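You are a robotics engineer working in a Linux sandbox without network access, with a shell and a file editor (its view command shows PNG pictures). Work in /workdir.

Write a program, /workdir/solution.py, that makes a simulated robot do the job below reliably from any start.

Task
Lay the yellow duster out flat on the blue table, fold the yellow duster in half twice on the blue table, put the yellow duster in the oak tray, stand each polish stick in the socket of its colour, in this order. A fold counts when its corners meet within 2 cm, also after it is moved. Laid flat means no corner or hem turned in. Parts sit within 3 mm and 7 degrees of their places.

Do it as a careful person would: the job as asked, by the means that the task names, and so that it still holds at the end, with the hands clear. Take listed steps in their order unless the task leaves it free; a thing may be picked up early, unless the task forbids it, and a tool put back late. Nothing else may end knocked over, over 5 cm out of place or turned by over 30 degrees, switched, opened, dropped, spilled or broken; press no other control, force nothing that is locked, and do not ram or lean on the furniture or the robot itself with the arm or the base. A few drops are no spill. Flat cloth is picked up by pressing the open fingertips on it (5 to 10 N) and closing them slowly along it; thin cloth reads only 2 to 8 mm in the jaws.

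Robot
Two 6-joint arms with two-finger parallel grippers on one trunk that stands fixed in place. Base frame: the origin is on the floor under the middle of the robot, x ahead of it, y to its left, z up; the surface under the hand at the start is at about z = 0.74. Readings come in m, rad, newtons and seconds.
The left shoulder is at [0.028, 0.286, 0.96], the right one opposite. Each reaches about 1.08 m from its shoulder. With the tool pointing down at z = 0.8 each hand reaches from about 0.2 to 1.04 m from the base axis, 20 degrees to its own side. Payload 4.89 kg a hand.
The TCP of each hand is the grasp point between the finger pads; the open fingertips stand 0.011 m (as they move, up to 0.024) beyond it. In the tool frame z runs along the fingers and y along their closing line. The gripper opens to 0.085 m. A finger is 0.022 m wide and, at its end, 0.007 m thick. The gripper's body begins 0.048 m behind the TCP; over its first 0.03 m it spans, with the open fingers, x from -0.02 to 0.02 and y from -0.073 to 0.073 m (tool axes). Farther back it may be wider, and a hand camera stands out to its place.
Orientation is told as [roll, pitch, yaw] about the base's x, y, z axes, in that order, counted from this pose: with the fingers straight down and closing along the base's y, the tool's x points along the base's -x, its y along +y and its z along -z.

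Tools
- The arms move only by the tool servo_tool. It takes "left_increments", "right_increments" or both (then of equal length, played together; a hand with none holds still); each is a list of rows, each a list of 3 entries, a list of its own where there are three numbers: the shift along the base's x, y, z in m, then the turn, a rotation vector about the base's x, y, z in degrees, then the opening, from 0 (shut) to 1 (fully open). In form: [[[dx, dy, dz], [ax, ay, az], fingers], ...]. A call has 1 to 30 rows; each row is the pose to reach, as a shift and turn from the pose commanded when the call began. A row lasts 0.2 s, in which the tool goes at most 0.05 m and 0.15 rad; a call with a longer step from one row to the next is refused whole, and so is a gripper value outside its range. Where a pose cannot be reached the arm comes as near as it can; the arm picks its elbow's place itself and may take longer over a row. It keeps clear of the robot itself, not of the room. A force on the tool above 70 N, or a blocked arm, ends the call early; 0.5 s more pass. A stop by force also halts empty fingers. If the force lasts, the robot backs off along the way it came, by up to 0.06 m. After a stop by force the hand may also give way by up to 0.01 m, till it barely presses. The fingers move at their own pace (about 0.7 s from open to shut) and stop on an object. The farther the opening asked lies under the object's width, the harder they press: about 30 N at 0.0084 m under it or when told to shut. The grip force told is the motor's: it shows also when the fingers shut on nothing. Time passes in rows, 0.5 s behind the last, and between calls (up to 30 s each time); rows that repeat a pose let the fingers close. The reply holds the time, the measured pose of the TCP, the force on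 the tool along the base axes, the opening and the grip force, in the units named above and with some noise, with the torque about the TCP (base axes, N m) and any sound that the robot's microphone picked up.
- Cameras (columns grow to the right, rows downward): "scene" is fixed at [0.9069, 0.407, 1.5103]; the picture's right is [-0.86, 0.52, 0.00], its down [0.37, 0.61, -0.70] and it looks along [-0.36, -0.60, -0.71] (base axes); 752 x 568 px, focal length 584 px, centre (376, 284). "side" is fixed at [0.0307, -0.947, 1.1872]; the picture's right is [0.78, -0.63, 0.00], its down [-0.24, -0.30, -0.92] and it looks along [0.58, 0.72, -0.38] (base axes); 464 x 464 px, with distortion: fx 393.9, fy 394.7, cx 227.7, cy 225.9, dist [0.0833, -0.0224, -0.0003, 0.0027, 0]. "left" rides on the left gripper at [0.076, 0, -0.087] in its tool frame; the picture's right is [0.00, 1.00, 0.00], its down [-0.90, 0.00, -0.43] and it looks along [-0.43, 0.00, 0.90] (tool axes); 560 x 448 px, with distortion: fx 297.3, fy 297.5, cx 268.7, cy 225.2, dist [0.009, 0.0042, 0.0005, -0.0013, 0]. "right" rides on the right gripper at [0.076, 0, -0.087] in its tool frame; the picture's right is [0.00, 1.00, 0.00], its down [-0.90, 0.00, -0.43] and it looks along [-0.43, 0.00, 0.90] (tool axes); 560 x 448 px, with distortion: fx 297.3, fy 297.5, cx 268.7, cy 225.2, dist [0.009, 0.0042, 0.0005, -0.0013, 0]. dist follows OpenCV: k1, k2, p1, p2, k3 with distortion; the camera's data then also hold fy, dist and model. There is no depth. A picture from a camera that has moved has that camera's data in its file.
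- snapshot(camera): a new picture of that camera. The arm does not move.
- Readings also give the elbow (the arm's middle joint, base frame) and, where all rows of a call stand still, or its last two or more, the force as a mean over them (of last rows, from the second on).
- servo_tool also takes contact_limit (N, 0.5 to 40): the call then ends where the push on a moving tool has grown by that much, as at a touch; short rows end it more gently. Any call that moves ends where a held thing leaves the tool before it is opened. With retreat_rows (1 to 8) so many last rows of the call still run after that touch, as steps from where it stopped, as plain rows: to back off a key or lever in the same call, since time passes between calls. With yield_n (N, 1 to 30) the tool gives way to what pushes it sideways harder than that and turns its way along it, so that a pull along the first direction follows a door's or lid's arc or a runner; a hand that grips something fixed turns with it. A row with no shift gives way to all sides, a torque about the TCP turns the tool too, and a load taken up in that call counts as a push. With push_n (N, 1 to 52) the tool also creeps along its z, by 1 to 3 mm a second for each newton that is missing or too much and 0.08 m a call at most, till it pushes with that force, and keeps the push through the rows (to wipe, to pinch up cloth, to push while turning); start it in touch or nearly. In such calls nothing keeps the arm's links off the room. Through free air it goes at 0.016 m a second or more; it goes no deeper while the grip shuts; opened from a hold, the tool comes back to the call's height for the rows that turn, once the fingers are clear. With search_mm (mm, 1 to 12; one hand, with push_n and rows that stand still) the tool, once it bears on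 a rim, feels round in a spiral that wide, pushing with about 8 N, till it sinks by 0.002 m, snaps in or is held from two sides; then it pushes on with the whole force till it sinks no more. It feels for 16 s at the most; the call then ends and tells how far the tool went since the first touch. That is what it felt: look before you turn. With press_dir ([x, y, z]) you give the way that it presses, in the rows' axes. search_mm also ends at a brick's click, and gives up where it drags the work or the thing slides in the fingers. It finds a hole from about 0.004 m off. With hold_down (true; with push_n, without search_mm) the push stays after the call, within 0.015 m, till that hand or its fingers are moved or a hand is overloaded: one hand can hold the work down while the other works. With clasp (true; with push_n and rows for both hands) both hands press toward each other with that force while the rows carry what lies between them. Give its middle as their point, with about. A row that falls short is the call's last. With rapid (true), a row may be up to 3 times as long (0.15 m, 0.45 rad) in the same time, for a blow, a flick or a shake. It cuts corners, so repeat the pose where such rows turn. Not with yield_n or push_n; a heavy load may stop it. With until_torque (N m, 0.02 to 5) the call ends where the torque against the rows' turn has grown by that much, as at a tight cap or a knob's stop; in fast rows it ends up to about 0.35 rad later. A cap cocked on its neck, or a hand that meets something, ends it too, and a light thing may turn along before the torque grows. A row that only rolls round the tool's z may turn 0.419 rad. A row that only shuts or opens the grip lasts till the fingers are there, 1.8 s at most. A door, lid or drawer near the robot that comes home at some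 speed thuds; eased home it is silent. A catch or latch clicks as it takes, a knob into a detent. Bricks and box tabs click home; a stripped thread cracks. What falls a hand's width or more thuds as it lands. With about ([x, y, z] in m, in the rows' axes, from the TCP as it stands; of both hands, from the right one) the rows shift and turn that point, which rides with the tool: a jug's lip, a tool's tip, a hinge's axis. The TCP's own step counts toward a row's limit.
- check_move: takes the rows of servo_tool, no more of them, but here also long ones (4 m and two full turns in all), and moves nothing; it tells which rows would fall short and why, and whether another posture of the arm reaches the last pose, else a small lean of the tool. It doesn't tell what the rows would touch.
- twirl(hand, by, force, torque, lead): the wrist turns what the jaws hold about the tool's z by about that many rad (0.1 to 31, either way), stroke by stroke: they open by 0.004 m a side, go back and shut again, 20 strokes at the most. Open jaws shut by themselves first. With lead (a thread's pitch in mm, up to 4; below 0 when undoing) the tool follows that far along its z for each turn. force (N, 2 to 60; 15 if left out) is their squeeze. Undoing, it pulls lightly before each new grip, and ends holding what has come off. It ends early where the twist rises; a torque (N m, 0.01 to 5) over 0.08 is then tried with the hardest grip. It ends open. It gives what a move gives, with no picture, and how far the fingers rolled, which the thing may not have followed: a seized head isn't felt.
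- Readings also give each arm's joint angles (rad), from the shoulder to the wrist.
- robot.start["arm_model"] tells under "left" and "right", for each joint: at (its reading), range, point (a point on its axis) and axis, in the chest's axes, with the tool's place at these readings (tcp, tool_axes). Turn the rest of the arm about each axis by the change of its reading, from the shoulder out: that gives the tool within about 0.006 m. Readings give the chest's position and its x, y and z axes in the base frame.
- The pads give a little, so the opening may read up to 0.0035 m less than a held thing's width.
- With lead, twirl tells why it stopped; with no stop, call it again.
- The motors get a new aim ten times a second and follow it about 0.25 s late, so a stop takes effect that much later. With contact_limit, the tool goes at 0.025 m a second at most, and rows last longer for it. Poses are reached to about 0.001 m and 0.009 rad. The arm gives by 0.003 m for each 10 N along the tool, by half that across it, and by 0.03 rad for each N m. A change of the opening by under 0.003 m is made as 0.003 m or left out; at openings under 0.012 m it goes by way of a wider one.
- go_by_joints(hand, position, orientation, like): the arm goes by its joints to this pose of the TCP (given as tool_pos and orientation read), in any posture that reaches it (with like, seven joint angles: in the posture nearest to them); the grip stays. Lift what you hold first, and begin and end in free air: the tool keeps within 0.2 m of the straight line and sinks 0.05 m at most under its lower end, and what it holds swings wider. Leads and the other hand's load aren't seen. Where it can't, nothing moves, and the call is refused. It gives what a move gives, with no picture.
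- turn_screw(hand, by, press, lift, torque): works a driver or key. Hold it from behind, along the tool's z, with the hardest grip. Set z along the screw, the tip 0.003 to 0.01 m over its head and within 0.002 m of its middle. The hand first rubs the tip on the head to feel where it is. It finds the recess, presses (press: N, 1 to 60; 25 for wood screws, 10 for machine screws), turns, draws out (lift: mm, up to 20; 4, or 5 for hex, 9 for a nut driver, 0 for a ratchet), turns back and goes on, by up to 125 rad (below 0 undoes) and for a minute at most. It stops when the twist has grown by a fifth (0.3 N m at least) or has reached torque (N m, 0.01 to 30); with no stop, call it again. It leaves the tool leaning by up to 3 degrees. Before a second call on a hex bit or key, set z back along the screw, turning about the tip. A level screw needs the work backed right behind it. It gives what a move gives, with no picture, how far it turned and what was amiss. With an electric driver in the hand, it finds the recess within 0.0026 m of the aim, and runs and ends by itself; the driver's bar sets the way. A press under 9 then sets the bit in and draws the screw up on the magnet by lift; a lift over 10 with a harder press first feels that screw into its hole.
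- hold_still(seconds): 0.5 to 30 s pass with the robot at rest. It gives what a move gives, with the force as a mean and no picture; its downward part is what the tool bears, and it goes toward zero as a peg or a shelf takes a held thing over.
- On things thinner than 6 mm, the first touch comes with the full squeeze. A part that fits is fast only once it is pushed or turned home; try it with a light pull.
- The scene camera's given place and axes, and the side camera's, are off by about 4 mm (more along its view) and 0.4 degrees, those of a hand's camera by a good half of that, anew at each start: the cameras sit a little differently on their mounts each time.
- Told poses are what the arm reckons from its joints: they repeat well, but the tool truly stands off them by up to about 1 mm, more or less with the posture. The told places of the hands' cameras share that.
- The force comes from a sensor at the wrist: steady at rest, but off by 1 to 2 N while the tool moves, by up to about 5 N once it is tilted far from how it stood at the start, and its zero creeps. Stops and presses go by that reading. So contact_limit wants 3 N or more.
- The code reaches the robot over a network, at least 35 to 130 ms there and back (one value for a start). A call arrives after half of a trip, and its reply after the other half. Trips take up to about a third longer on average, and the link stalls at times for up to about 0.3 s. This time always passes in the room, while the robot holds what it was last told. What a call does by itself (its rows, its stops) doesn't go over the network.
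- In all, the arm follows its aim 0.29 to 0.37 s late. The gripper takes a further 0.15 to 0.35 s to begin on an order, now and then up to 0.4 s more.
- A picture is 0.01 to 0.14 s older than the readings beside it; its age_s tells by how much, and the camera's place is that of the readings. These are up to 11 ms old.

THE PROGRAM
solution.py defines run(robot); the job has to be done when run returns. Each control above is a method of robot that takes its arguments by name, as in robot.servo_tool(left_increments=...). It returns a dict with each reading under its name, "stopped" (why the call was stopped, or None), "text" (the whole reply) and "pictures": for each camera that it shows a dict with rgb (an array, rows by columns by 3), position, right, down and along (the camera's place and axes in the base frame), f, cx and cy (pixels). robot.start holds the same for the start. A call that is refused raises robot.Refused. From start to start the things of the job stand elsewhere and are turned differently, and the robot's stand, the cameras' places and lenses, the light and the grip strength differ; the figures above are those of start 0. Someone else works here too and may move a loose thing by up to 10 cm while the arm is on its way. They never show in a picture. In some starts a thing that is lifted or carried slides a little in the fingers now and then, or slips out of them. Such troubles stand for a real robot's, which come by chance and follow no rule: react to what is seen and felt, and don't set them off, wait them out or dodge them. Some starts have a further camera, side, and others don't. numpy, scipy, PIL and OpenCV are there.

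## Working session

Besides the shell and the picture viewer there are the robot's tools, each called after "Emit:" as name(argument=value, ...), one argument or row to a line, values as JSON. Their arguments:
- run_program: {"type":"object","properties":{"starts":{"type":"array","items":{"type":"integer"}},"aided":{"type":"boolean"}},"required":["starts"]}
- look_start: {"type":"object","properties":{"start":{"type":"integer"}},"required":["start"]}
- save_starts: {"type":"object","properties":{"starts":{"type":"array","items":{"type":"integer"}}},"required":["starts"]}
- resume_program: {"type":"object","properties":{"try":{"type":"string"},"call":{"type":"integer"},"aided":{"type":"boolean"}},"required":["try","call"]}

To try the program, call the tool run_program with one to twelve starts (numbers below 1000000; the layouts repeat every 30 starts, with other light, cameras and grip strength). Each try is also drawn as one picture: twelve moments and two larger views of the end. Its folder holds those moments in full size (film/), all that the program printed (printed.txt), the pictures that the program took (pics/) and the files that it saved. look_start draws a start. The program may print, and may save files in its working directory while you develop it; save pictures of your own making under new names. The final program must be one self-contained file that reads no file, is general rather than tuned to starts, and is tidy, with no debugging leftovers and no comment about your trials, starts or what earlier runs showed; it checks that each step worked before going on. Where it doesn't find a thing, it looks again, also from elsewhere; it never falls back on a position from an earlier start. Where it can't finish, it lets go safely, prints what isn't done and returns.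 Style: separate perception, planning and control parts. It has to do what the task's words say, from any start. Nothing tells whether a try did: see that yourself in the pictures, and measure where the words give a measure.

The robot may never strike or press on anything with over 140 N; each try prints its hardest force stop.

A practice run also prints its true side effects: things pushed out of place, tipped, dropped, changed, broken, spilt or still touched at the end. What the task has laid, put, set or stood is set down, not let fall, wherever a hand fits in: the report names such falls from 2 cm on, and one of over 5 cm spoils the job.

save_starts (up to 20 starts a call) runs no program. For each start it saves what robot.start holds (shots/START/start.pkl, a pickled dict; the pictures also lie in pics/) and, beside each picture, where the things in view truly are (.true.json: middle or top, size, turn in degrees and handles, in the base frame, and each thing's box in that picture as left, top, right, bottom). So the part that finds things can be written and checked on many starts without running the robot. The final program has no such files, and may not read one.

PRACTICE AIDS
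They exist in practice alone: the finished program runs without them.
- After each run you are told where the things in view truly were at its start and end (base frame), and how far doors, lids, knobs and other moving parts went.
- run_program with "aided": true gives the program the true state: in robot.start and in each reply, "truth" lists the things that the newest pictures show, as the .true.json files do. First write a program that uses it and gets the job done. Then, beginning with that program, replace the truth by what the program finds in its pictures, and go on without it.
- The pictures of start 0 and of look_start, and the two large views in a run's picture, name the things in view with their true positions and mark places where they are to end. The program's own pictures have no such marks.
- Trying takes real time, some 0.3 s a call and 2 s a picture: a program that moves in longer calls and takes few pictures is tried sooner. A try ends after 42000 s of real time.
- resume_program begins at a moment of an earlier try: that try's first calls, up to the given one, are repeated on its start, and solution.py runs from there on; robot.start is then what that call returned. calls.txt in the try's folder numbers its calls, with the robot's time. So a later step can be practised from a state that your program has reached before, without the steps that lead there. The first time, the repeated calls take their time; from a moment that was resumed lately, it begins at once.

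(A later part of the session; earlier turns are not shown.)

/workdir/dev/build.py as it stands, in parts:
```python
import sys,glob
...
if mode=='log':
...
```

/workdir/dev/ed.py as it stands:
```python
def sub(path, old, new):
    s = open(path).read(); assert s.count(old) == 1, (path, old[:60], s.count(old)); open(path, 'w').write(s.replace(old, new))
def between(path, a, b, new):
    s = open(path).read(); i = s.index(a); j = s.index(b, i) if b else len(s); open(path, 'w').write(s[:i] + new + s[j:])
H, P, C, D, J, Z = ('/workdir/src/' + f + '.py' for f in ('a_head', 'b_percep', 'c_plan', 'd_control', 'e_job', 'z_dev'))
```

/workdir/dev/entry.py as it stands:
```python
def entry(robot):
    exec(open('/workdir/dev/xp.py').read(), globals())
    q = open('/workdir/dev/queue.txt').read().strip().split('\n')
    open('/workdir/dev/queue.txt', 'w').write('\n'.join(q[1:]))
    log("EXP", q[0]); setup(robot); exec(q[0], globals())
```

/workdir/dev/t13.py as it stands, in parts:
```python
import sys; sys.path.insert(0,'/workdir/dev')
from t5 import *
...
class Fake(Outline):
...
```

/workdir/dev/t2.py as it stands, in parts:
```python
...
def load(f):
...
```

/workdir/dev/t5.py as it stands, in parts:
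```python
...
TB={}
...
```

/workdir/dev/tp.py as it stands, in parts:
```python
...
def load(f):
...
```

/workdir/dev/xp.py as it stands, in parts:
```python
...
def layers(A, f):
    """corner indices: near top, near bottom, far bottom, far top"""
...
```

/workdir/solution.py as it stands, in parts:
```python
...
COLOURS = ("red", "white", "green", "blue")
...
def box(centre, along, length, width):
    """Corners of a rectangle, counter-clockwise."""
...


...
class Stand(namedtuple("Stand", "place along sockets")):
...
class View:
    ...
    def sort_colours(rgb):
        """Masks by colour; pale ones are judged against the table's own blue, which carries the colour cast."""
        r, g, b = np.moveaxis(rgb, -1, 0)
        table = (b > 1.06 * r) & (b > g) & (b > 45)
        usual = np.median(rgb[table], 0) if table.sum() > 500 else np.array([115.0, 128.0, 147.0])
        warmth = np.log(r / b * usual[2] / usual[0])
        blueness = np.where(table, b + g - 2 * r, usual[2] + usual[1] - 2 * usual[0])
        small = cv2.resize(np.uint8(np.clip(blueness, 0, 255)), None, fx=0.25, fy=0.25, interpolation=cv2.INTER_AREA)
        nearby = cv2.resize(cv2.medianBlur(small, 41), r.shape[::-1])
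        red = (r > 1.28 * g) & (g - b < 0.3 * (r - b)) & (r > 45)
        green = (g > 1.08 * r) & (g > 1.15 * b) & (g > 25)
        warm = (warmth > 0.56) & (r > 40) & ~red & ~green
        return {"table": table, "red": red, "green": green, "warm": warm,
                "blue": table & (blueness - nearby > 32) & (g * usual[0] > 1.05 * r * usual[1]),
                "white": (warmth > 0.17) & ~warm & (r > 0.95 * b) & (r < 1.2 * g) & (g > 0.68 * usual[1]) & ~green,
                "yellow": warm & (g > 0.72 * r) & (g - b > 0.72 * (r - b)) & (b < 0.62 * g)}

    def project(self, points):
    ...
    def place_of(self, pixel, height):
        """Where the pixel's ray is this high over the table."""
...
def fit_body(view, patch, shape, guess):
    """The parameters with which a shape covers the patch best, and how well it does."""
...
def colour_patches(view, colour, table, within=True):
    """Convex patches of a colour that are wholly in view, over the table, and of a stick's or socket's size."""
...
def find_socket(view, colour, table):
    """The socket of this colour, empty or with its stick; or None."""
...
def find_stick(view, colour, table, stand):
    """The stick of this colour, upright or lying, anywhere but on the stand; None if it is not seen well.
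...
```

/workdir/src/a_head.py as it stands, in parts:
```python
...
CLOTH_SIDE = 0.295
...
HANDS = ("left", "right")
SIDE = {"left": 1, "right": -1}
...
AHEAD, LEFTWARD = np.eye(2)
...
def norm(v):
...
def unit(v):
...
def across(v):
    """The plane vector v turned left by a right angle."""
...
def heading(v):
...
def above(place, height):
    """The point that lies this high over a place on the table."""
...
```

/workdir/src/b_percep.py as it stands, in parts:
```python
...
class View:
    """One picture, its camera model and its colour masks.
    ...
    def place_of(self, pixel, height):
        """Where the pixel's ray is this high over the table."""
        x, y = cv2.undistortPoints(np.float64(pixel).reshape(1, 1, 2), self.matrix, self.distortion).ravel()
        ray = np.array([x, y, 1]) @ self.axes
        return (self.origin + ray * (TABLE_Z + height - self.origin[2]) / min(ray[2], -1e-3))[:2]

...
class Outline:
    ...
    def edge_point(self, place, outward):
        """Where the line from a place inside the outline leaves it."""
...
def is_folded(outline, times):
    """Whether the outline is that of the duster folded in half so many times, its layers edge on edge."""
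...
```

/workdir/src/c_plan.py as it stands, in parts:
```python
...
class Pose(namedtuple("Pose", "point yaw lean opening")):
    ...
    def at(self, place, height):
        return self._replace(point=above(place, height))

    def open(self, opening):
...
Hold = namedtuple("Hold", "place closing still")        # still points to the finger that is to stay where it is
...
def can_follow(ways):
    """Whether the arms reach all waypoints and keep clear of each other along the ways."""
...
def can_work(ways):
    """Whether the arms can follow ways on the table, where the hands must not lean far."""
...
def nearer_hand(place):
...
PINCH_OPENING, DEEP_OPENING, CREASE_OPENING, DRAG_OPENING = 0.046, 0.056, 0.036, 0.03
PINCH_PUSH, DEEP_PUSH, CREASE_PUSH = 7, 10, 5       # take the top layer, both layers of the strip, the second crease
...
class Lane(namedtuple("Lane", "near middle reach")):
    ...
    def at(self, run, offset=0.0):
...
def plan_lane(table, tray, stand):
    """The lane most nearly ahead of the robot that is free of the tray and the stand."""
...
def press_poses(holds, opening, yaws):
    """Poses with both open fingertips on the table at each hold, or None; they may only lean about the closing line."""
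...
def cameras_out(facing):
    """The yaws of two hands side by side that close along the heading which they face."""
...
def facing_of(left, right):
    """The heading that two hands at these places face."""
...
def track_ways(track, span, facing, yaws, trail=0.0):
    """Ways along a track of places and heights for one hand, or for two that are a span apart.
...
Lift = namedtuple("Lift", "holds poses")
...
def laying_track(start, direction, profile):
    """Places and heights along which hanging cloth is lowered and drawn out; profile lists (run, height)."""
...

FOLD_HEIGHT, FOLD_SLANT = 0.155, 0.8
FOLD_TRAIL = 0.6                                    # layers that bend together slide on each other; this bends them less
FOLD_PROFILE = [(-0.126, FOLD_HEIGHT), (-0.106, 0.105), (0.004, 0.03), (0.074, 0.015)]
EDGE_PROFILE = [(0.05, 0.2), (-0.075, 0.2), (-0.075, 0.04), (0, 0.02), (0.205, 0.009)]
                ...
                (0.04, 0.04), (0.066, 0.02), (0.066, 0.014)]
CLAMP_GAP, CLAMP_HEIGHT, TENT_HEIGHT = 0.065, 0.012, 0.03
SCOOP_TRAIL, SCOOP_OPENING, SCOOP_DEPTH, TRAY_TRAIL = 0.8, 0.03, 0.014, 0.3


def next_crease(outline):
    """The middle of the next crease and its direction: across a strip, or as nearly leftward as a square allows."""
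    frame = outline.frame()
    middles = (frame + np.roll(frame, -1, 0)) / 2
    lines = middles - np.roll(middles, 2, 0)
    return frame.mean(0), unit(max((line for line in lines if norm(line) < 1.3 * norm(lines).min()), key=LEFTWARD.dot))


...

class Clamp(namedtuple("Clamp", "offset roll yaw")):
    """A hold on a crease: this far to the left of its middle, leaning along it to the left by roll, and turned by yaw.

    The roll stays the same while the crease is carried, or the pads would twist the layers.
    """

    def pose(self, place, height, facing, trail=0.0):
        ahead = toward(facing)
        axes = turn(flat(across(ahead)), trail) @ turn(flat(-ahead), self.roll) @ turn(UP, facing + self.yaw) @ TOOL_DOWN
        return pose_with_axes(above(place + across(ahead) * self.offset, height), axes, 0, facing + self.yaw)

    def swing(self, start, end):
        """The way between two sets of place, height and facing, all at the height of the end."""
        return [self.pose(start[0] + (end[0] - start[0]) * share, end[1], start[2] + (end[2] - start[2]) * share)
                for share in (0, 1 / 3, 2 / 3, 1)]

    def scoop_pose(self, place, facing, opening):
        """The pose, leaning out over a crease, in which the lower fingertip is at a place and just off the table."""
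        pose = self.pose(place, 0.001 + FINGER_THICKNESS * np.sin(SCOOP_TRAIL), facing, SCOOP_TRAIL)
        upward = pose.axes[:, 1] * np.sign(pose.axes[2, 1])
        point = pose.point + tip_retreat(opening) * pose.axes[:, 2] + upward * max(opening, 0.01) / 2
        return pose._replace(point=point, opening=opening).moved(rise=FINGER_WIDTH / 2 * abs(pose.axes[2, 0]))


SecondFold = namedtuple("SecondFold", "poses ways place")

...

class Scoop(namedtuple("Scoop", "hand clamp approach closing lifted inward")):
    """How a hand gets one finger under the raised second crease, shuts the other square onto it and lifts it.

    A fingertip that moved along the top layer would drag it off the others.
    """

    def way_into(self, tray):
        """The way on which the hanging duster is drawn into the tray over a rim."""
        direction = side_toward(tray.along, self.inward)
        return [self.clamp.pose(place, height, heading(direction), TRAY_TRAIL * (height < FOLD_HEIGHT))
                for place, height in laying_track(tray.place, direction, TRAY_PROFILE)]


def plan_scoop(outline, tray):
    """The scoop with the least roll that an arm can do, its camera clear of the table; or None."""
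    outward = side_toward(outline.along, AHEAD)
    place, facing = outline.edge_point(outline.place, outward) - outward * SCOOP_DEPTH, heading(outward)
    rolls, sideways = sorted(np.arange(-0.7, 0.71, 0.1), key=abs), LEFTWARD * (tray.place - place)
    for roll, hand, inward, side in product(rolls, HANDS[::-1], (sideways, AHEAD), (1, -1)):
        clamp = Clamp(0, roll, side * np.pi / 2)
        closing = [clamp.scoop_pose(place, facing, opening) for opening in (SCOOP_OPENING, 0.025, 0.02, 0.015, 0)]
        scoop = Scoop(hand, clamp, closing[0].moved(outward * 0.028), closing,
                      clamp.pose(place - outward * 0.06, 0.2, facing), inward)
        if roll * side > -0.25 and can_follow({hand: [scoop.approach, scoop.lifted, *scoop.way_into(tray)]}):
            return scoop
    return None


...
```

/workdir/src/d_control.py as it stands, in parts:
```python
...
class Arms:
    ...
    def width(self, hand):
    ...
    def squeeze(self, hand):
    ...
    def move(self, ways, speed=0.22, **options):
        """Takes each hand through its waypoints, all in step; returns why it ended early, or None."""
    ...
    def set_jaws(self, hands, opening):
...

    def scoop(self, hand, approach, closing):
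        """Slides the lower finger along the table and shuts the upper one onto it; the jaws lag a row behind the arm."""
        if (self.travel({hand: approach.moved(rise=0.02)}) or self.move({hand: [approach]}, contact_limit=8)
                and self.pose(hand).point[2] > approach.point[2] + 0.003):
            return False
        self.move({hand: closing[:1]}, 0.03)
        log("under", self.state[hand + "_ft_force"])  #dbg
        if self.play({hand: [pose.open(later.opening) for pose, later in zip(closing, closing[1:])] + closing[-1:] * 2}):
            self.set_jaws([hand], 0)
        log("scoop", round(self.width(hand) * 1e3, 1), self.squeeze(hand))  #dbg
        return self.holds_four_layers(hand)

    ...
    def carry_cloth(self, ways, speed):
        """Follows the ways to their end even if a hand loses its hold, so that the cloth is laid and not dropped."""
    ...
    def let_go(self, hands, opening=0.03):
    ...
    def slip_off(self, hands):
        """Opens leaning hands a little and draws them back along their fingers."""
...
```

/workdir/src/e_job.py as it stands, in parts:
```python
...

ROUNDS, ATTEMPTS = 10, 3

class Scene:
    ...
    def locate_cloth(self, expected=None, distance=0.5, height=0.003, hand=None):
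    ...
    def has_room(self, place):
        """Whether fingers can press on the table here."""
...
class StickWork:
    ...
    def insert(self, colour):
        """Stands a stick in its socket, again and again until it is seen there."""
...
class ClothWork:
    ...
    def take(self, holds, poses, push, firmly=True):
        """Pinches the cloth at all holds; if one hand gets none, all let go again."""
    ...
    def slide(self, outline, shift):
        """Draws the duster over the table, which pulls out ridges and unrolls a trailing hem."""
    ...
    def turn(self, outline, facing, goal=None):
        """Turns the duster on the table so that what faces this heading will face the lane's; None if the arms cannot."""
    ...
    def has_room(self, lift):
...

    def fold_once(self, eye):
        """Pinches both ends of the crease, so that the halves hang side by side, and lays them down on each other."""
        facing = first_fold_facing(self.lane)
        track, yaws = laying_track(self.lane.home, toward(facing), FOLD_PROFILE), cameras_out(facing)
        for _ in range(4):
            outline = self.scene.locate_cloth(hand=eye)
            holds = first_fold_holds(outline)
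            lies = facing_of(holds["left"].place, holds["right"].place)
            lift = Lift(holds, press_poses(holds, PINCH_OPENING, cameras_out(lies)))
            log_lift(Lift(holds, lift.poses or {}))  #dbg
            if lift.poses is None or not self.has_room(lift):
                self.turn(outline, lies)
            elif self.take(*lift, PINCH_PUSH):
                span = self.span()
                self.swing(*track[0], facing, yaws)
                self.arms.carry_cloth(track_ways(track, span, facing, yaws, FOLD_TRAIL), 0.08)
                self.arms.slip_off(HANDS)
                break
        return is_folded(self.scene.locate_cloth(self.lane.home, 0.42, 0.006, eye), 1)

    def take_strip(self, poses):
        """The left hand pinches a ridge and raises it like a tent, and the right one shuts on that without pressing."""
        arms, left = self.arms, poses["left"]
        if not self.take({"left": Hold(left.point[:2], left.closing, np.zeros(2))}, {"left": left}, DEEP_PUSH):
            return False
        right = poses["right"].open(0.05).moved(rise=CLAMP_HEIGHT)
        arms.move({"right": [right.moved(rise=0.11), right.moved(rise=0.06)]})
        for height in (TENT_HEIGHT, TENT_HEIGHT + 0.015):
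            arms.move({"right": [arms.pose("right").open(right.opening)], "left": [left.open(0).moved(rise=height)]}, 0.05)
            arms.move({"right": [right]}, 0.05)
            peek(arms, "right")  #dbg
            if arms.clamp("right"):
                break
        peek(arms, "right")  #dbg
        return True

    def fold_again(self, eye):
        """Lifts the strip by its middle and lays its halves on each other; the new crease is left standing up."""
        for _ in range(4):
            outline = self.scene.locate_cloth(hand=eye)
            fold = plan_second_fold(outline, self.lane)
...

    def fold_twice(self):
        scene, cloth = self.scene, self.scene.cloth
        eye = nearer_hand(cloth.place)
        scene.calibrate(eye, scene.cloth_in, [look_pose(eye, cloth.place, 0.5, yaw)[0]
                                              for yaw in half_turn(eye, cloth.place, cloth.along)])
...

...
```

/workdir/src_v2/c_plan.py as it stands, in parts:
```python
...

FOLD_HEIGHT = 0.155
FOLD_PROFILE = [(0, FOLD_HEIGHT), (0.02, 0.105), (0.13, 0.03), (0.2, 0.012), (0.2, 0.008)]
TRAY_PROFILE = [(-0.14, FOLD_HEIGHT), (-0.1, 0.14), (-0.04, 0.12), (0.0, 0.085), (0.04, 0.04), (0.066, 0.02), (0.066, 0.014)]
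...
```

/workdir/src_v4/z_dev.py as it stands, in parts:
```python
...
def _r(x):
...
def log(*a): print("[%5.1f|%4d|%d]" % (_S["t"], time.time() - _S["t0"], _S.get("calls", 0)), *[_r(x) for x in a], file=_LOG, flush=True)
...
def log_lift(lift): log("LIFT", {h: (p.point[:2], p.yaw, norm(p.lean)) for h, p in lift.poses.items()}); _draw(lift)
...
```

```bash
cd /workdir && cp -r src src_v5 && cat > /tmp/e1.py <<'EOF'
import sys; sys.path.insert(0,'/workdir/dev')
from ed import *
sub(C, "FOLD_HEIGHT, FOLD_SLANT = 0.155, 0.8\n", "FOLD_HEIGHT = 0.155\n")
sub(C, "CLAMP_GAP, CLAMP_HEIGHT, TENT_HEIGHT = 0.065, 0.012, 0.03\n", "RIDGE_HEIGHT, CLAMP_HEIGHT = 0.03, 0.009\n")
between(C, "def next_crease", "class Clamp", '''def next_crease(outline, wanted):
    """The middle of the next crease and its direction: across a strip, and as nearly the wanted one as may be."""
    frame = outline.frame()
    middles = (frame + np.roll(frame, -1, 0)) / 2
    lines = middles - np.roll(middles, 2, 0)
    return frame.mean(0), unit(max((line for line in lines if norm(line) < 1.3 * norm(lines).min()), key=wanted.dot))


def first_fold_holds(outline):
    middle, line = next_crease(outline, LEFTWARD)
    return {hand: Hold(outline.edge_point(middle, line * SIDE[hand]) - line * SIDE[hand] * 0.016, across(line), np.zeros(2))
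            for hand in HANDS}


''')
sub(C, '''class Clamp(namedtuple("Clamp", "offset roll yaw")):
    """A hold on a crease: this far to the left of its middle, leaning along it to the left by roll, and turned by yaw.
''', '''class Clamp(namedtuple("Clamp", "roll yaw")):
    """A hold on a crease, leaning along it to the left by roll and turned by yaw.
''')
sub(C, "above(place + across(ahead) * self.offset, height)", "above(place, height)")
sub(C, "Clamp(0, roll, side * np.pi / 2)", "Clamp(roll, side * np.pi / 2)")
between(C, "SecondFold = namedtuple", "class Scoop", '''SecondFold = namedtuple("SecondFold", "hand pinch clamps way place")


def plan_second_fold(outline, lane):
    """Holds along the second crease, the way that lays the strip over the table's edge, and where it will lie; or None.

    The first hold is at the first crease, where a pinch takes both layers. The edge presses the halves together.
    """
    middle, line = next_crease(outline, AHEAD)
    facing, spots = heading(-across(line)), np.linspace(outline.edge_point(middle, line) - line * 0.021, middle, 3)
    hands = sorted(HANDS, key=lambda hand: hand != nearer_hand(middle))
    for roll, shift, hand, side in product((0, 0.15, -0.15, 0.3, -0.3), (-0.1, -0.05, 0.0), hands, (1, -1)):
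        clamp, track = Clamp(roll, side * np.pi / 2), laying_track(lane.at(0, shift), AHEAD, EDGE_PROFILE)
        pinch = clamp.pose(spots[0], 0, facing).open(DEEP_OPENING)
        clamps = [clamp.pose(spot, CLAMP_HEIGHT, facing).open(CREASE_OPENING) for spot in spots[1:]]
        way = clamp.swing((middle, 0, facing), (*track[0], 0)) + [clamp.pose(*step, 0) for step in track[1:]]
        if can_follow({hand: [pinch, *clamps, *way]}):
            return SecondFold(hand, pinch, clamps, way, track[-1][0] - AHEAD * CLOTH_SIDE / 5)
    return None


''')
sub(D, '''    def scoop(self''', '''    def step_along(self, hand, pose):
        """Lets go of a standing ridge, passes over it and shuts on it again at a pose."""
        held = self.pose(hand)
        self.move({hand: [held.at(held.point, CLAMP_HEIGHT - 0.003)]})
        self.set_jaws([hand], 0.016)
        self.move({hand: [held.at(held.point, RIDGE_HEIGHT).open(0.016), pose.at(pose.point, RIDGE_HEIGHT), pose]}, 0.06)
        return self.clamp(hand)

    def scoop(self''')
between(J, "    def fold_once", "    def fold_twice", '''    def fold_once(self, eye):
        """Pinches both ends of the crease, so that the halves hang side by side, and lays them down on each other."""
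        track, yaws = laying_track(self.lane.home, AHEAD, FOLD_PROFILE), cameras_out(0)
        for _ in range(4):
            outline = self.scene.locate_cloth(hand=eye)
            holds = first_fold_holds(outline)
            facing = facing_of(holds["left"].place, holds["right"].place)
            lift = Lift(holds, press_poses(holds, PINCH_OPENING, cameras_out(facing)))
            log_lift(Lift(holds, lift.poses or {}))  #dbg
            if lift.poses is None or not self.has_room(lift):
                self.turn(outline, facing)
            elif self.take(*lift, PINCH_PUSH):
                span = self.span()
                self.swing(*track[0], 0, yaws)
                self.arms.carry_cloth(track_ways(track, span, 0, yaws, FOLD_TRAIL), 0.08)
                self.arms.slip_off(HANDS)
                break
        return is_folded(self.scene.locate_cloth(self.lane.home, 0.42, 0.006, eye), 1)

    def take_strip(self, fold):
        """Pinches up a ridge at the strip's side and works along it to the middle, where a pinch would take one layer."""
        hand, pinch = fold.hand, fold.pinch
        if not self.take({hand: Hold(pinch.point[:2], pinch.closing, np.zeros(2))}, {hand: pinch}, DEEP_PUSH):
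            return False
        for pose in fold.clamps:
            if not self.arms.step_along(hand, pose):
                self.arms.let_go([hand], 0.016)
                return False
        return True

    def fold_again(self, eye):
        """Lifts the strip by its middle and lays its halves on each other; the new crease is left standing up."""
        for _ in range(4):
            outline = self.scene.locate_cloth(hand=eye)
            fold = plan_second_fold(outline, self.lane)
            log("fold2", fold and (fold.hand, fold.pinch.yaw, norm(fold.pinch.lean)))  #dbg
            if fold is None or not self.scene.has_room(fold.pinch.point[:2]):
                self.slide(outline, self.lane.home - outline.place)
            elif self.take_strip(fold):
                self.arms.carry_cloth({fold.hand: fold.way}, 0.09)
                log("held", round(self.arms.width(fold.hand) * 1e3, 1), self.arms.squeeze(fold.hand))  #dbg
                self.arms.let_go([fold.hand])
                return is_folded(self.scene.locate_cloth(fold.place, 0.33, 0.006, eye), 2)
        return False

''')
sub(J, "ROUNDS, ATTEMPTS = 10, 3", "ROUNDS, ATTEMPTS = 14, 3")
EOF
python3 /tmp/e1.py && python3 dev/build.py log && cat > /tmp/e2.py <<'EOF'
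import sys; sys.path.insert(0,'/workdir/dev')
from ed import *
between('/workdir/dev/t13.py', "    lane=plan_lane", None, '''    lane=plan_lane(table,tray,stand); o=Fake(lane.home,LEFTWARD,.3,.15); s=plan_second_fold(o,lane)
    t='' if can_work(track_ways(laying_track(lane.home,AHEAD,FOLD_PROFILE),.263,0,cameras_out(0))) and can_follow(track_ways(laying_track(lane.home,AHEAD,FOLD_PROFILE),.263,0,cameras_out(0),FOLD_TRAIL)) else 'NOF1'
    sc=s and plan_scoop(Fake(s.place,AHEAD,.15,.15),tray)
    print(n,t,'%.2f/%.2f'%lane[:2],s and (s.hand[0],_r(norm(s.pinch.lean)),round(s.pinch.yaw,1)),_r(s.place[1]-lane.middle),sc and '%s%.1f%+d%s'%(sc.hand[0],sc.clamp.roll,sc.clamp.yaw,'xy'[int(sc.inward[0]==0)]),end=' | ')
''')
EOF
python3 /tmp/e2.py && python3 dev/t13.py | sed 's/np.float64//g'
```

```text
1990 lines
0  0.36/-0.07 ('r', 0.0, (0.0)) -0.1 r-0.0+1y | 1  0.31/0.03 ('l', 0.0, (0.0)) -0.1 r-0.0+1y | 2  0.51/0.43 ('l', 0.0, (0.0)) -0.1 l-0.0+1y | 3  0.31/0.00 ('l', 0.0, (0.0)) -0.1 r-0.0+1y | 4  0.36/0.00 ('l', 0.0, (0.0)) -0.1 r-0.0+1y | 5  0.41/0.00 ('l', 0.0, (0.0)) -0.1 r-0.0+1y | 6  0.41/-0.07 ('r', 0.0, (0.0)) -0.1 r-0.0+1y | 7  0.36/-0.07 ('r', 0.0, (0.0)) -0.1 r-0.0+1y | 8  0.36/-0.02 ('r', 0.0, (0.0)) -0.1 r-0.0+1y | 9  0.36/0.24 ('l', 0.0, (0.0)) -0.1 l-0.0+1y | 10  0.51/0.06 ('l', 0.0, (0.0)) -0.1 r-0.5-1x | 11  0.41/0.00 ('l', 0.0, (0.0)) -0.1 r-0.0+1y | 12  0.36/0.00 ('l', 0.0, (0.0)) -0.1 r-0.0+1y | 13  0.41/-0.07 ('r', 0.0, (0.0)) -0.1 r-0.0+1y | 14  0.46/-0.02 ('r', 0.0, (0.0)) -0.1 r-0.0+1y | 15  0.36/0.11 ('l', 0.0, (0.0)) -0.1 r-0.0+1y | 16  0.51/-0.07 ('r', 0.0, (0.0)) -0.1 r-0.3-1x | 17  0.36/0.01 ('l', 0.0, (0.0)) -0.1 r-0.0+1y | 18  0.46/0.00 ('l', 0.0, (0.0)) -0.1 r-0.0+1y | 19  0.36/0.00 ('l', 0.0, (0.0)) -0.1 r-0.0+1y | 20  0.31/0.02 ('l', 0.0,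 (0.0)) -0.1 r-0.0+1y | 21  0.36/0.05 ('l', 0.0, (0.0)) -0.1 r-0.0+1y | 22  0.41/-0.07 ('r', 0.0, (0.0)) -0.1 r-0.0+1y | 23  0.41/0.03 ('l', 0.0, (0.0)) -0.1 r-0.0+1y | 24  0.31/0.00 ('l', 0.0, (0.0)) -0.1 r-0.0+1y | 25  0.41/0.00 ('l', 0.0, (0.0)) -0.1 r-0.0+1y | 26  0.41/0.02 ('l', 0.0, (0.0)) -0.1 r-0.0+1y | 27  0.36/0.00 ('l', 0.0, (0.0)) -0.1 r-0.0+1y | 28  0.51/0.00 ('l', 0.0, (0.0)) -0.1 r-0.4-1x | 29  0.36/0.04 ('l', 0.0, (0.0)) -0.1 r-0.0+1y | 
```

```bash
cd /workdir && grep -n -i "white\|TROUBLE" runs/059_start130/log.txt | cut -c1-220 | tail -12; ls runs/059_start130/p0*.png | tail -32 | xargs -n1 basename | tr '\n' ' '; cat dev/t5.py
```

```text
5:[ 25.4|  25|18] stick white [[1.008, 0.147], None, 0.962] [[1.008, 0.146, 0.77], 0]
6:[ 25.4|  25|18] shift white left [[1.012, 0.147, 0.774], 0.0, [0.0, -0.4], 0.046] [1.0, 0.385] 0.006
9:[ 43.6|  39|27] stick white [[1.001, 0.385], None, 0.965] [[1.002, 0.385, 0.77], 0]
143:[871.5|1775|352] socket white [-0.109, -0.219] 0.934 False [[1.002, 0.385, 0.77], 0]
144:[875.6|1778|354] stick white [[1.002, 0.385], None, 0.946] [[1.002, 0.385, 0.77], 0]
145:[875.6|1779|354] shift white left [[1.004, 0.385, 0.773], 0.0, [0.0, -0.2], 0.046] [0.72, 0.125] 0.006
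148:[959.4|1836|398] TROUBLE the white stick was not found
p052_right.png p053_right.png p054_left.png p055_right.png p056_right.png p057_right.png p058_right.png p059_left.png p060_right.png p061_right.png p062_right.png p063_right.png p064_left.png p065_right.png p066_scene.png p067_right.png p068_left.png p069_right.png p070_left.png p071_right.png p072_right.png p073_right.png p074_left.png p075_left.png p076_right.png p077_right.png p078_left.png p079_right.png p080_left.png p081_right.png p082_right.png p083_right.png import sys,glob,json,time,pickle; sys.path.insert(0,'/workdir'); sys.path.insert(0,'/workdir/dev')
from solution import *
from solution import _r
from t2 import load
TB={}
for n in range(30):
    for f in glob.glob('shots/%d/pics/*.true.json'%n):
        for t in json.load(open(f))['things']:
            if t['name']=='blue table': TB[n]=np.array(t['top'][:2])
def start_of(d): return int(d.split('start')[1])
if __name__=='__main__':
  for d in sorted(glob.glob('runs/02[48]_start*')):
    n=start_of(d); fs=sorted(glob.glob('shots/%d/pics/*.png'%n)); first=[load(f) for f in fs[:3]]; vs=[load(f) for f in sorted(glob.glob(d+'/p00[1-4]*.png'))]
    tb=TB[n%30]; tr=np.array([tb-[.34,.605],tb+[.34,.605]])
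    print(d[5:],[np.int32((find_table(v)[[0,2]]-tr).ravel()*1e3).tolist() for v in (first,first[:2]+vs)])
```

```bash
cd /workdir && cat > dev/t24.py <<'EOF'
import sys; sys.path.insert(0,'/workdir/dev')
from t5 import *
from solution import _r
d='runs/059_start130'; tb=TB[10]; table=box(tb,AHEAD,.68,1.21); ims=[]
sp=tb+[-.01,-.29]; stand=Stand(sp,LEFTWARD,{c:sp for c in COLOURS})
for f in sorted(glob.glob(d+'/p0[67]*.png')):
    if int(f.split('/p')[-1][:3])<65: continue
    v=load(f); p=np.array([.72,.125]); px=v.project(above(p,.03)); im=cv2.imread(f)
    if not(30<px[0]<im.shape[1]-30 and 30<px[1]<im.shape[0]-30): continue
    s=find_stick(v,'white',table,stand); print(f[-14:],_r(s),[ (_r(v.place_of(m,.03)),round(fit_body(v,pa,standing_stick,v.place_of(m,.03))[1],2)) for pa,m in colour_patches(v,'white',table) if norm(v.place_of(m,.03)-p)<.05])
    c=cv2.getRectSubPix(im,(120,120),tuple(map(float,px))); m=cv2.getRectSubPix(np.uint8(v.masks['white'])*255,(120,120),tuple(map(float,px)))
    ims.append(np.vstack([c,np.dstack([m]*3)]))
cv2.imwrite('v/a.jpg',cv2.resize(np.hstack(ims[:6]),None,fx=1.5,fy=1.5))
EOF
python3 dev/t24.py
```

```text
p065_right.png None []
p066_scene.png [[0.719, 0.126], None, 0.887] [([0.717, 0.13], np.float64(0.89)), ([0.715, 0.135], np.float64(0.77)), ([0.708, 0.153], np.float64(0.34)), ([0.704, 0.157], np.float64(0.24)), ([0.704, 0.157], np.float64(0.23)), ([0.704, 0.157], np.float64(0.21))]
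p067_right.png None []
/p068_left.png [[0.72, 0.127], None, 0.935] [([0.72, 0.125], np.float64(0.93)), ([0.72, 0.125], np.float64(0.93)), ([0.72, 0.122], np.float64(0.78)), ([0.721, 0.118], np.float64(0.62)), ([0.721, 0.117], np.float64(0.54)), ([0.721, 0.118], np.float64(0.46))]
p069_right.png None []
p071_right.png None []
/p078_left.png [[0.721, 0.125], None, 0.863] [([0.721, 0.126], np.float64(0.85)), ([0.721, 0.126], np.float64(0.85)), ([0.724, 0.125], np.float64(0.86)), ([0.724, 0.126], np.float64(0.81)), ([0.724, 0.126], np.float64(0.7)), ([0.724, 0.126], np.float64(0.58))]
p079_right.png None []
```

View /workdir/v/a.jpg

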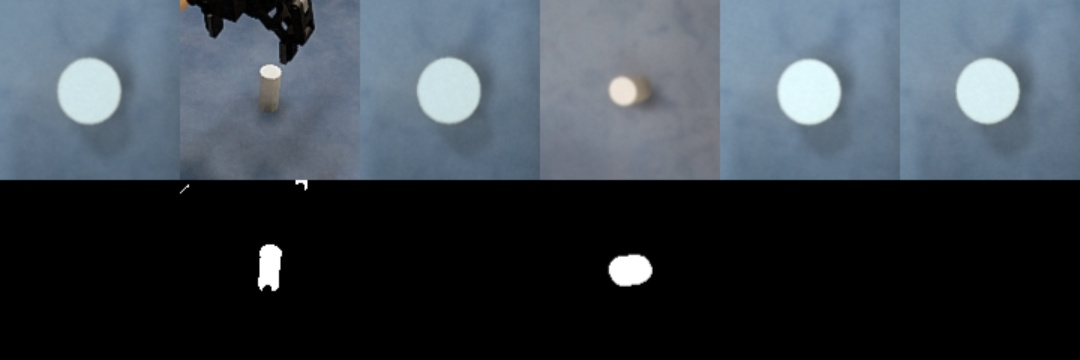

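```bash
cd /workdir && cat dev/t2.py | head -20; nproc; cat > dev/t25.py <<'EOF'
# colour statistics of sticks against the table, over all stored hand pictures
import sys; sys.path.insert(0,'/workdir/dev')
from t5 import *
from multiprocessing import Pool
def job(f):
    d=json.load(open(f[:-4]+'.json')); T=d.get('truth') or (json.load(open(f[:-4]+'.true.json'))['things'] if os.path.exists(f[:-4]+'.true.json') else [])
    T=[t for t in T if t['name'].endswith('polish stick') and t.get('tilt',0)<5]
    if not T: return []
    d['rgb']=cv2.imread(f)[...,::-1]; v=View(d,fingers=True); rgb=cv2.GaussianBlur(np.float32(d['rgb']),(0,0),.8)+4; tab=v.masks['table']
    if tab.sum()<500: return []
    u=np.median(rgb[tab],0); out=[]
    for t in T:
        p=np.array(t['centre'])+[0,0,.03]; x,y=np.int32(np.round(v.project(p)))
        if 8<x<550 and 8<y<440 and v.clear[y-8:y+8,x-8:x+8].all() and norm(p-v.origin)<.3: out.append((t['name'].split()[0],f,u,rgb[y,x],v.masks[t['name'].split()[0]][y,x]))
    return out
fs=[f for d in sorted(glob.glob('runs/0[2-5]*_start*')) for f in sorted(glob.glob(d+'/p*t.png'))]
print(len(fs))
with Pool(4) as p: R=[r for x in p.map(job,fs,20) for r in x]
pickle.dump(R,open('/tmp/R.pkl','wb'))
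for c in COLOURS:
    r=[x for x in R if x[0]==c]; bad=[x for x in r if not x[4]]; print(c,len(r),len(bad),sorted({x[1].split('/')[1][4:]+x[1][-6] for x in bad}))
EOF
timeout 560 python3 dev/t25.py
```

```text
import sys,glob,json,pickle,time; sys.path.insert(0,'/workdir')
from solution import *
from solution import _r
def load(f):
    d=json.load(open(f[:-4]+'.json')); d['rgb']=cv2.imread(f)[...,::-1].copy(); return View(d,fingers='scene' not in f and 'side' not in f)
if __name__=='__main__':
  for n in range(0,40,1):
    vs=[load(f) for f in glob.glob('shots/%d/pics/*.png'%n)]; table=find_table(vs); TT={}
    for f in glob.glob('shots/%d/pics/*.true.json'%n): TT.update({t['name']:t for t in json.load(open(f))['things']})
    tb=np.array(TT['blue table']['top'][:2]); st=[s for v in vs if (s:=find_stand(v,table))]
    tray=Tray(np.array(TT['oak tray']['centre'][:2]),toward(np.radians(TT['oak tray']['yaw']))); stand=Stand(tb+[-.01,-.29],LEFTWARD,{})
    print(n,_r(tb),np.int32((table[[0,2]]-tb).ravel()*1e3),[np.int32((s.place-TT['polish stick stand']['centre'][:2])*1e3).tolist() for s in st],_r(plan_lane(table,tray,stand)))
2
3515
red 369 31 ['start0h', 'start10h', 'start121h', 'start123h', 'start125h', 'start136h', 'start13h', 'start141h', 'start144h', 'start1h', 'start27h', 'start3h', 'start4h', 'start8h']
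white 358 23 ['start0h', 'start121h', 'start123h', 'start129h', 'start130h', 'start149h', 'start1h', 'start27h', 'start34f', 'start3h', 'start4h', 'start69f', 'start6h']
green 331 0 []
blue 294 0 []
```

```bash
cd /workdir && cat > /tmp/q.py <<'EOF'
import pickle,numpy as np
R=pickle.load(open('/tmp/R.pkl','rb'))
for c in ('red','white'):
    seen=set()
    for x in R:
        k=x[1].split('/')[1]
        if x[0]==c and not x[4] and k not in seen: seen.add(k); print(c,x[1][5:-4],np.int32(x[2]),np.int32(x[3]))
for c in ('red','white','green','blue'):
    A=np.array([np.r_[x[3],x[2]] for x in R if x[0]==c and x[4]]); q=lambda v:np.round(np.percentile(v,[0,2,50,98,100]),2)
    print(c,'r/b',q(A[:,0]/A[:,2]),'r/g',q(A[:,0]/A[:,1]),'g/b',q(A[:,1]/A[:,2]),'warm',q(np.log(A[:,0]/A[:,2]*A[:,5]/A[:,3])))
print('table b/r',q(A[:,5]/A[:,3]),'b/g',q(A[:,5]/A[:,4]))
EOF
python3 /tmp/q.py
```

```text
red 024_start1/p041_right [ 86  96 112] [12 34 11]
red 024_start3/p047_right [117 132 154] [ 57  97 139]
red 024_start4/p042_right [ 85  97 114] [26 70 23]
red 034_start0/p064_right [ 98 107 116] [31 78 24]
red 034_start1/p054_right [ 99 111 129] [16 45 14]
red 034_start10/p042_right [ 84  99 120] [ 44  78 117]
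red 034_start13/p052_right [112 121 142] [ 95 123 169]
red 034_start27/p060_right [121 133 159] [28 66 22]
red 034_start8/p040_right [ 97 112 137] [ 61 101 149]
red 059_start121/p070_right [ 92 106 126] [17 45 15]
red 059_start123/p054_right [ 94 106 126] [ 40  70 108]
red 059_start125/p052_right [ 86  96 116] [20 58 21]
red 059_start136/p063_right [108 120 135] [39 97 33]
red 059_start141/p062_right [ 96 109 128] [ 53  87 124]
red 059_start144/p046_right [ 94  97 109] [ 55  83 111]
white 024_start0/p039_right [ 98 106 116] [ 44  79 113]
white 024_start1/p052_right [ 90 100 115] [21 43 86]
white 024_start3/p047_right [117 132 154] [ 32  58 111]
white 024_start4/p046_right [ 85  96 112] [ 44  82 118]
white 024_start6/p039_right [104 116 140] [ 50  97 147]
white 034_start0/p056_right [ 99 107 116] [ 43  79 111]
white 034_start1/p064_right [ 94 104 119] [23 46 90]
white 034_start27/p065_right [115 127 150] [ 40  75 114]
white 036_start34/p012_left [129 136 152] [257 258 258]
white 036_start69/p011_left [131 137 149] [258 258 258]
white 059_start121/p080_right [ 94 109 127] [24 48 96]
white 059_start123/p054_right [ 94 106 126] [24 47 92]
white 059_start129/p052_right [101 114 131] [15 32 63]
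white 059_start130/p065_right [100 124 147] [211 231 236]
white 059_start149/p060_right [104 112 125] [24 45 86]
red r/b [ 2.07  2.27  3.42  8.2  10.58] r/g [1.82 1.92 2.31 5.15 6.23] g/b [1.13 1.17 1.44 1.84 2.08] warm [0.94 1.08 1.47 2.38 2.51]
white r/b [0.97 0.99 1.08 1.29 1.51] r/g [0.98 0.99 1.03 1.1  1.18] g/b [0.98 1.   1.06 1.17 1.31] warm [0.17 0.21 0.33 0.48 0.52]
green r/b [0.88 0.91 1.04 1.32 1.41] r/g [0.35 0.39 0.6  0.67 0.68] g/b [1.48 1.53 1.72 2.88 3.32] warm [0.15 0.2  0.26 0.45 0.49]
blue r/b [0.28 0.38 0.55 0.64 0.74] r/g [0.48 0.56 0.71 0.78 0.85] g/b [0.58 0.66 0.76 0.83 0.87] warm [-0.99 -0.7  -0.38 -0.22 -0.16]
table b/r [1.11 1.12 1.27 1.44 1.5 ] b/g [1.05 1.06 1.15 1.23 1.26]
```

```bash
cd /workdir && cp solution.py /tmp/sol_old.py && python3 - <<'EOF'
import sys; sys.path.insert(0,'/workdir/dev')
from ed import *
sub(P, '''        return {"table": table''', '''        pale = (warmth > 0.17) & (r > 0.95 * b) | (warmth > 0.27) | (r > min(1.75 * usual[0], 250))
        return {"table": table''')
sub(P, '''"white": (warmth > 0.17) & ~warm & (r > 0.95 * b) & (r < 1.2 * g)''', '''"white": pale & ~warm & (r < 1.2 * g)''')
EOF
python3 dev/build.py log; cat > dev/t26.py <<'EOF'
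# old against new detection of one colour's stick and socket
import sys; sys.path.insert(0,'/workdir/dev'); sys.path.insert(0,'/tmp')
from t5 import *
import solution as N, sol_old as O
from multiprocessing import Pool
cv2.setNumThreads(1); col=sys.argv[1]
def job(f):
    d=json.load(open(f[:-4]+'.json')); T={t['name']:t for t in d.get('truth') or []}
    if not(col+' polish stick' in T or 'polish stick stand' in T): return None
    d['rgb']=cv2.imread(f)[...,::-1]; tb=TB[int(f.split('start')[1].split('/')[0].split('_')[0])%30]; table=box(tb,AHEAD,.68,1.21); sp=tb+[-.01,-.29]; out=[]
    for M in (O,N):
        v=M.View(d,fingers=True); stand=M.Stand(sp,LEFTWARD,{c:sp for c in COLOURS}); s=M.find_stick(v,col,table,stand); t=T.get(col+' polish stick'); k=M.find_socket(v,col,table) if 'polish stick stand' in T else None
        out.append((s and ('ok' if t and norm(s.place-t['centre'][:2])<.008 and (s.axis is None)==(t.get('tilt',0)<45) else 'wrong'), k and (k.place,k.fit,k.filled)))
    return f,out
fs=[f for d in sorted(glob.glob(sys.argv[2])) for f in sorted(glob.glob(d+'/p*t.png'))]
with Pool(2) as p: R=[r for r in p.map(job,fs,20) if r]
from collections import Counter
print(len(R),Counter((o[0][0],o[1][0]) for f,o in R)); print([(f[5:-4],o[0][0],o[1][0]) for f,o in R if o[0][0]!=o[1][0] and o[1][0]!='ok'])
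print(Counter((bool(o[0][1]),bool(o[1][1])) for f,o in R)); print([(f[5:-4],round(norm(o[0][1][0]-o[1][1][0])*1e3,1),o[0][1][2],o[1][1][2]) for f,o in R if o[0][1] and o[1][1] and (norm(o[0][1][0]-o[1][1][0])>.0015 or o[0][1][2]!=o[1][1][2])]); print([f[5:-4] for f,o in R if o[0][1] and not o[1][1]])
EOF
timeout 570 python3 dev/t26.py white 'runs/0[35][69]_start*' | sed 's/np.float64//g'
```

```text
1991 lines
1486 Counter({(None, None): 1076, ('ok', 'ok'): 395, (None, 'ok'): 7, ('wrong', 'wrong'): 5, ('wrong', 'ok'): 3})
[]
Counter({(False, False): 1210, (True, True): 264, (False, True): 12})
[]
[]
```

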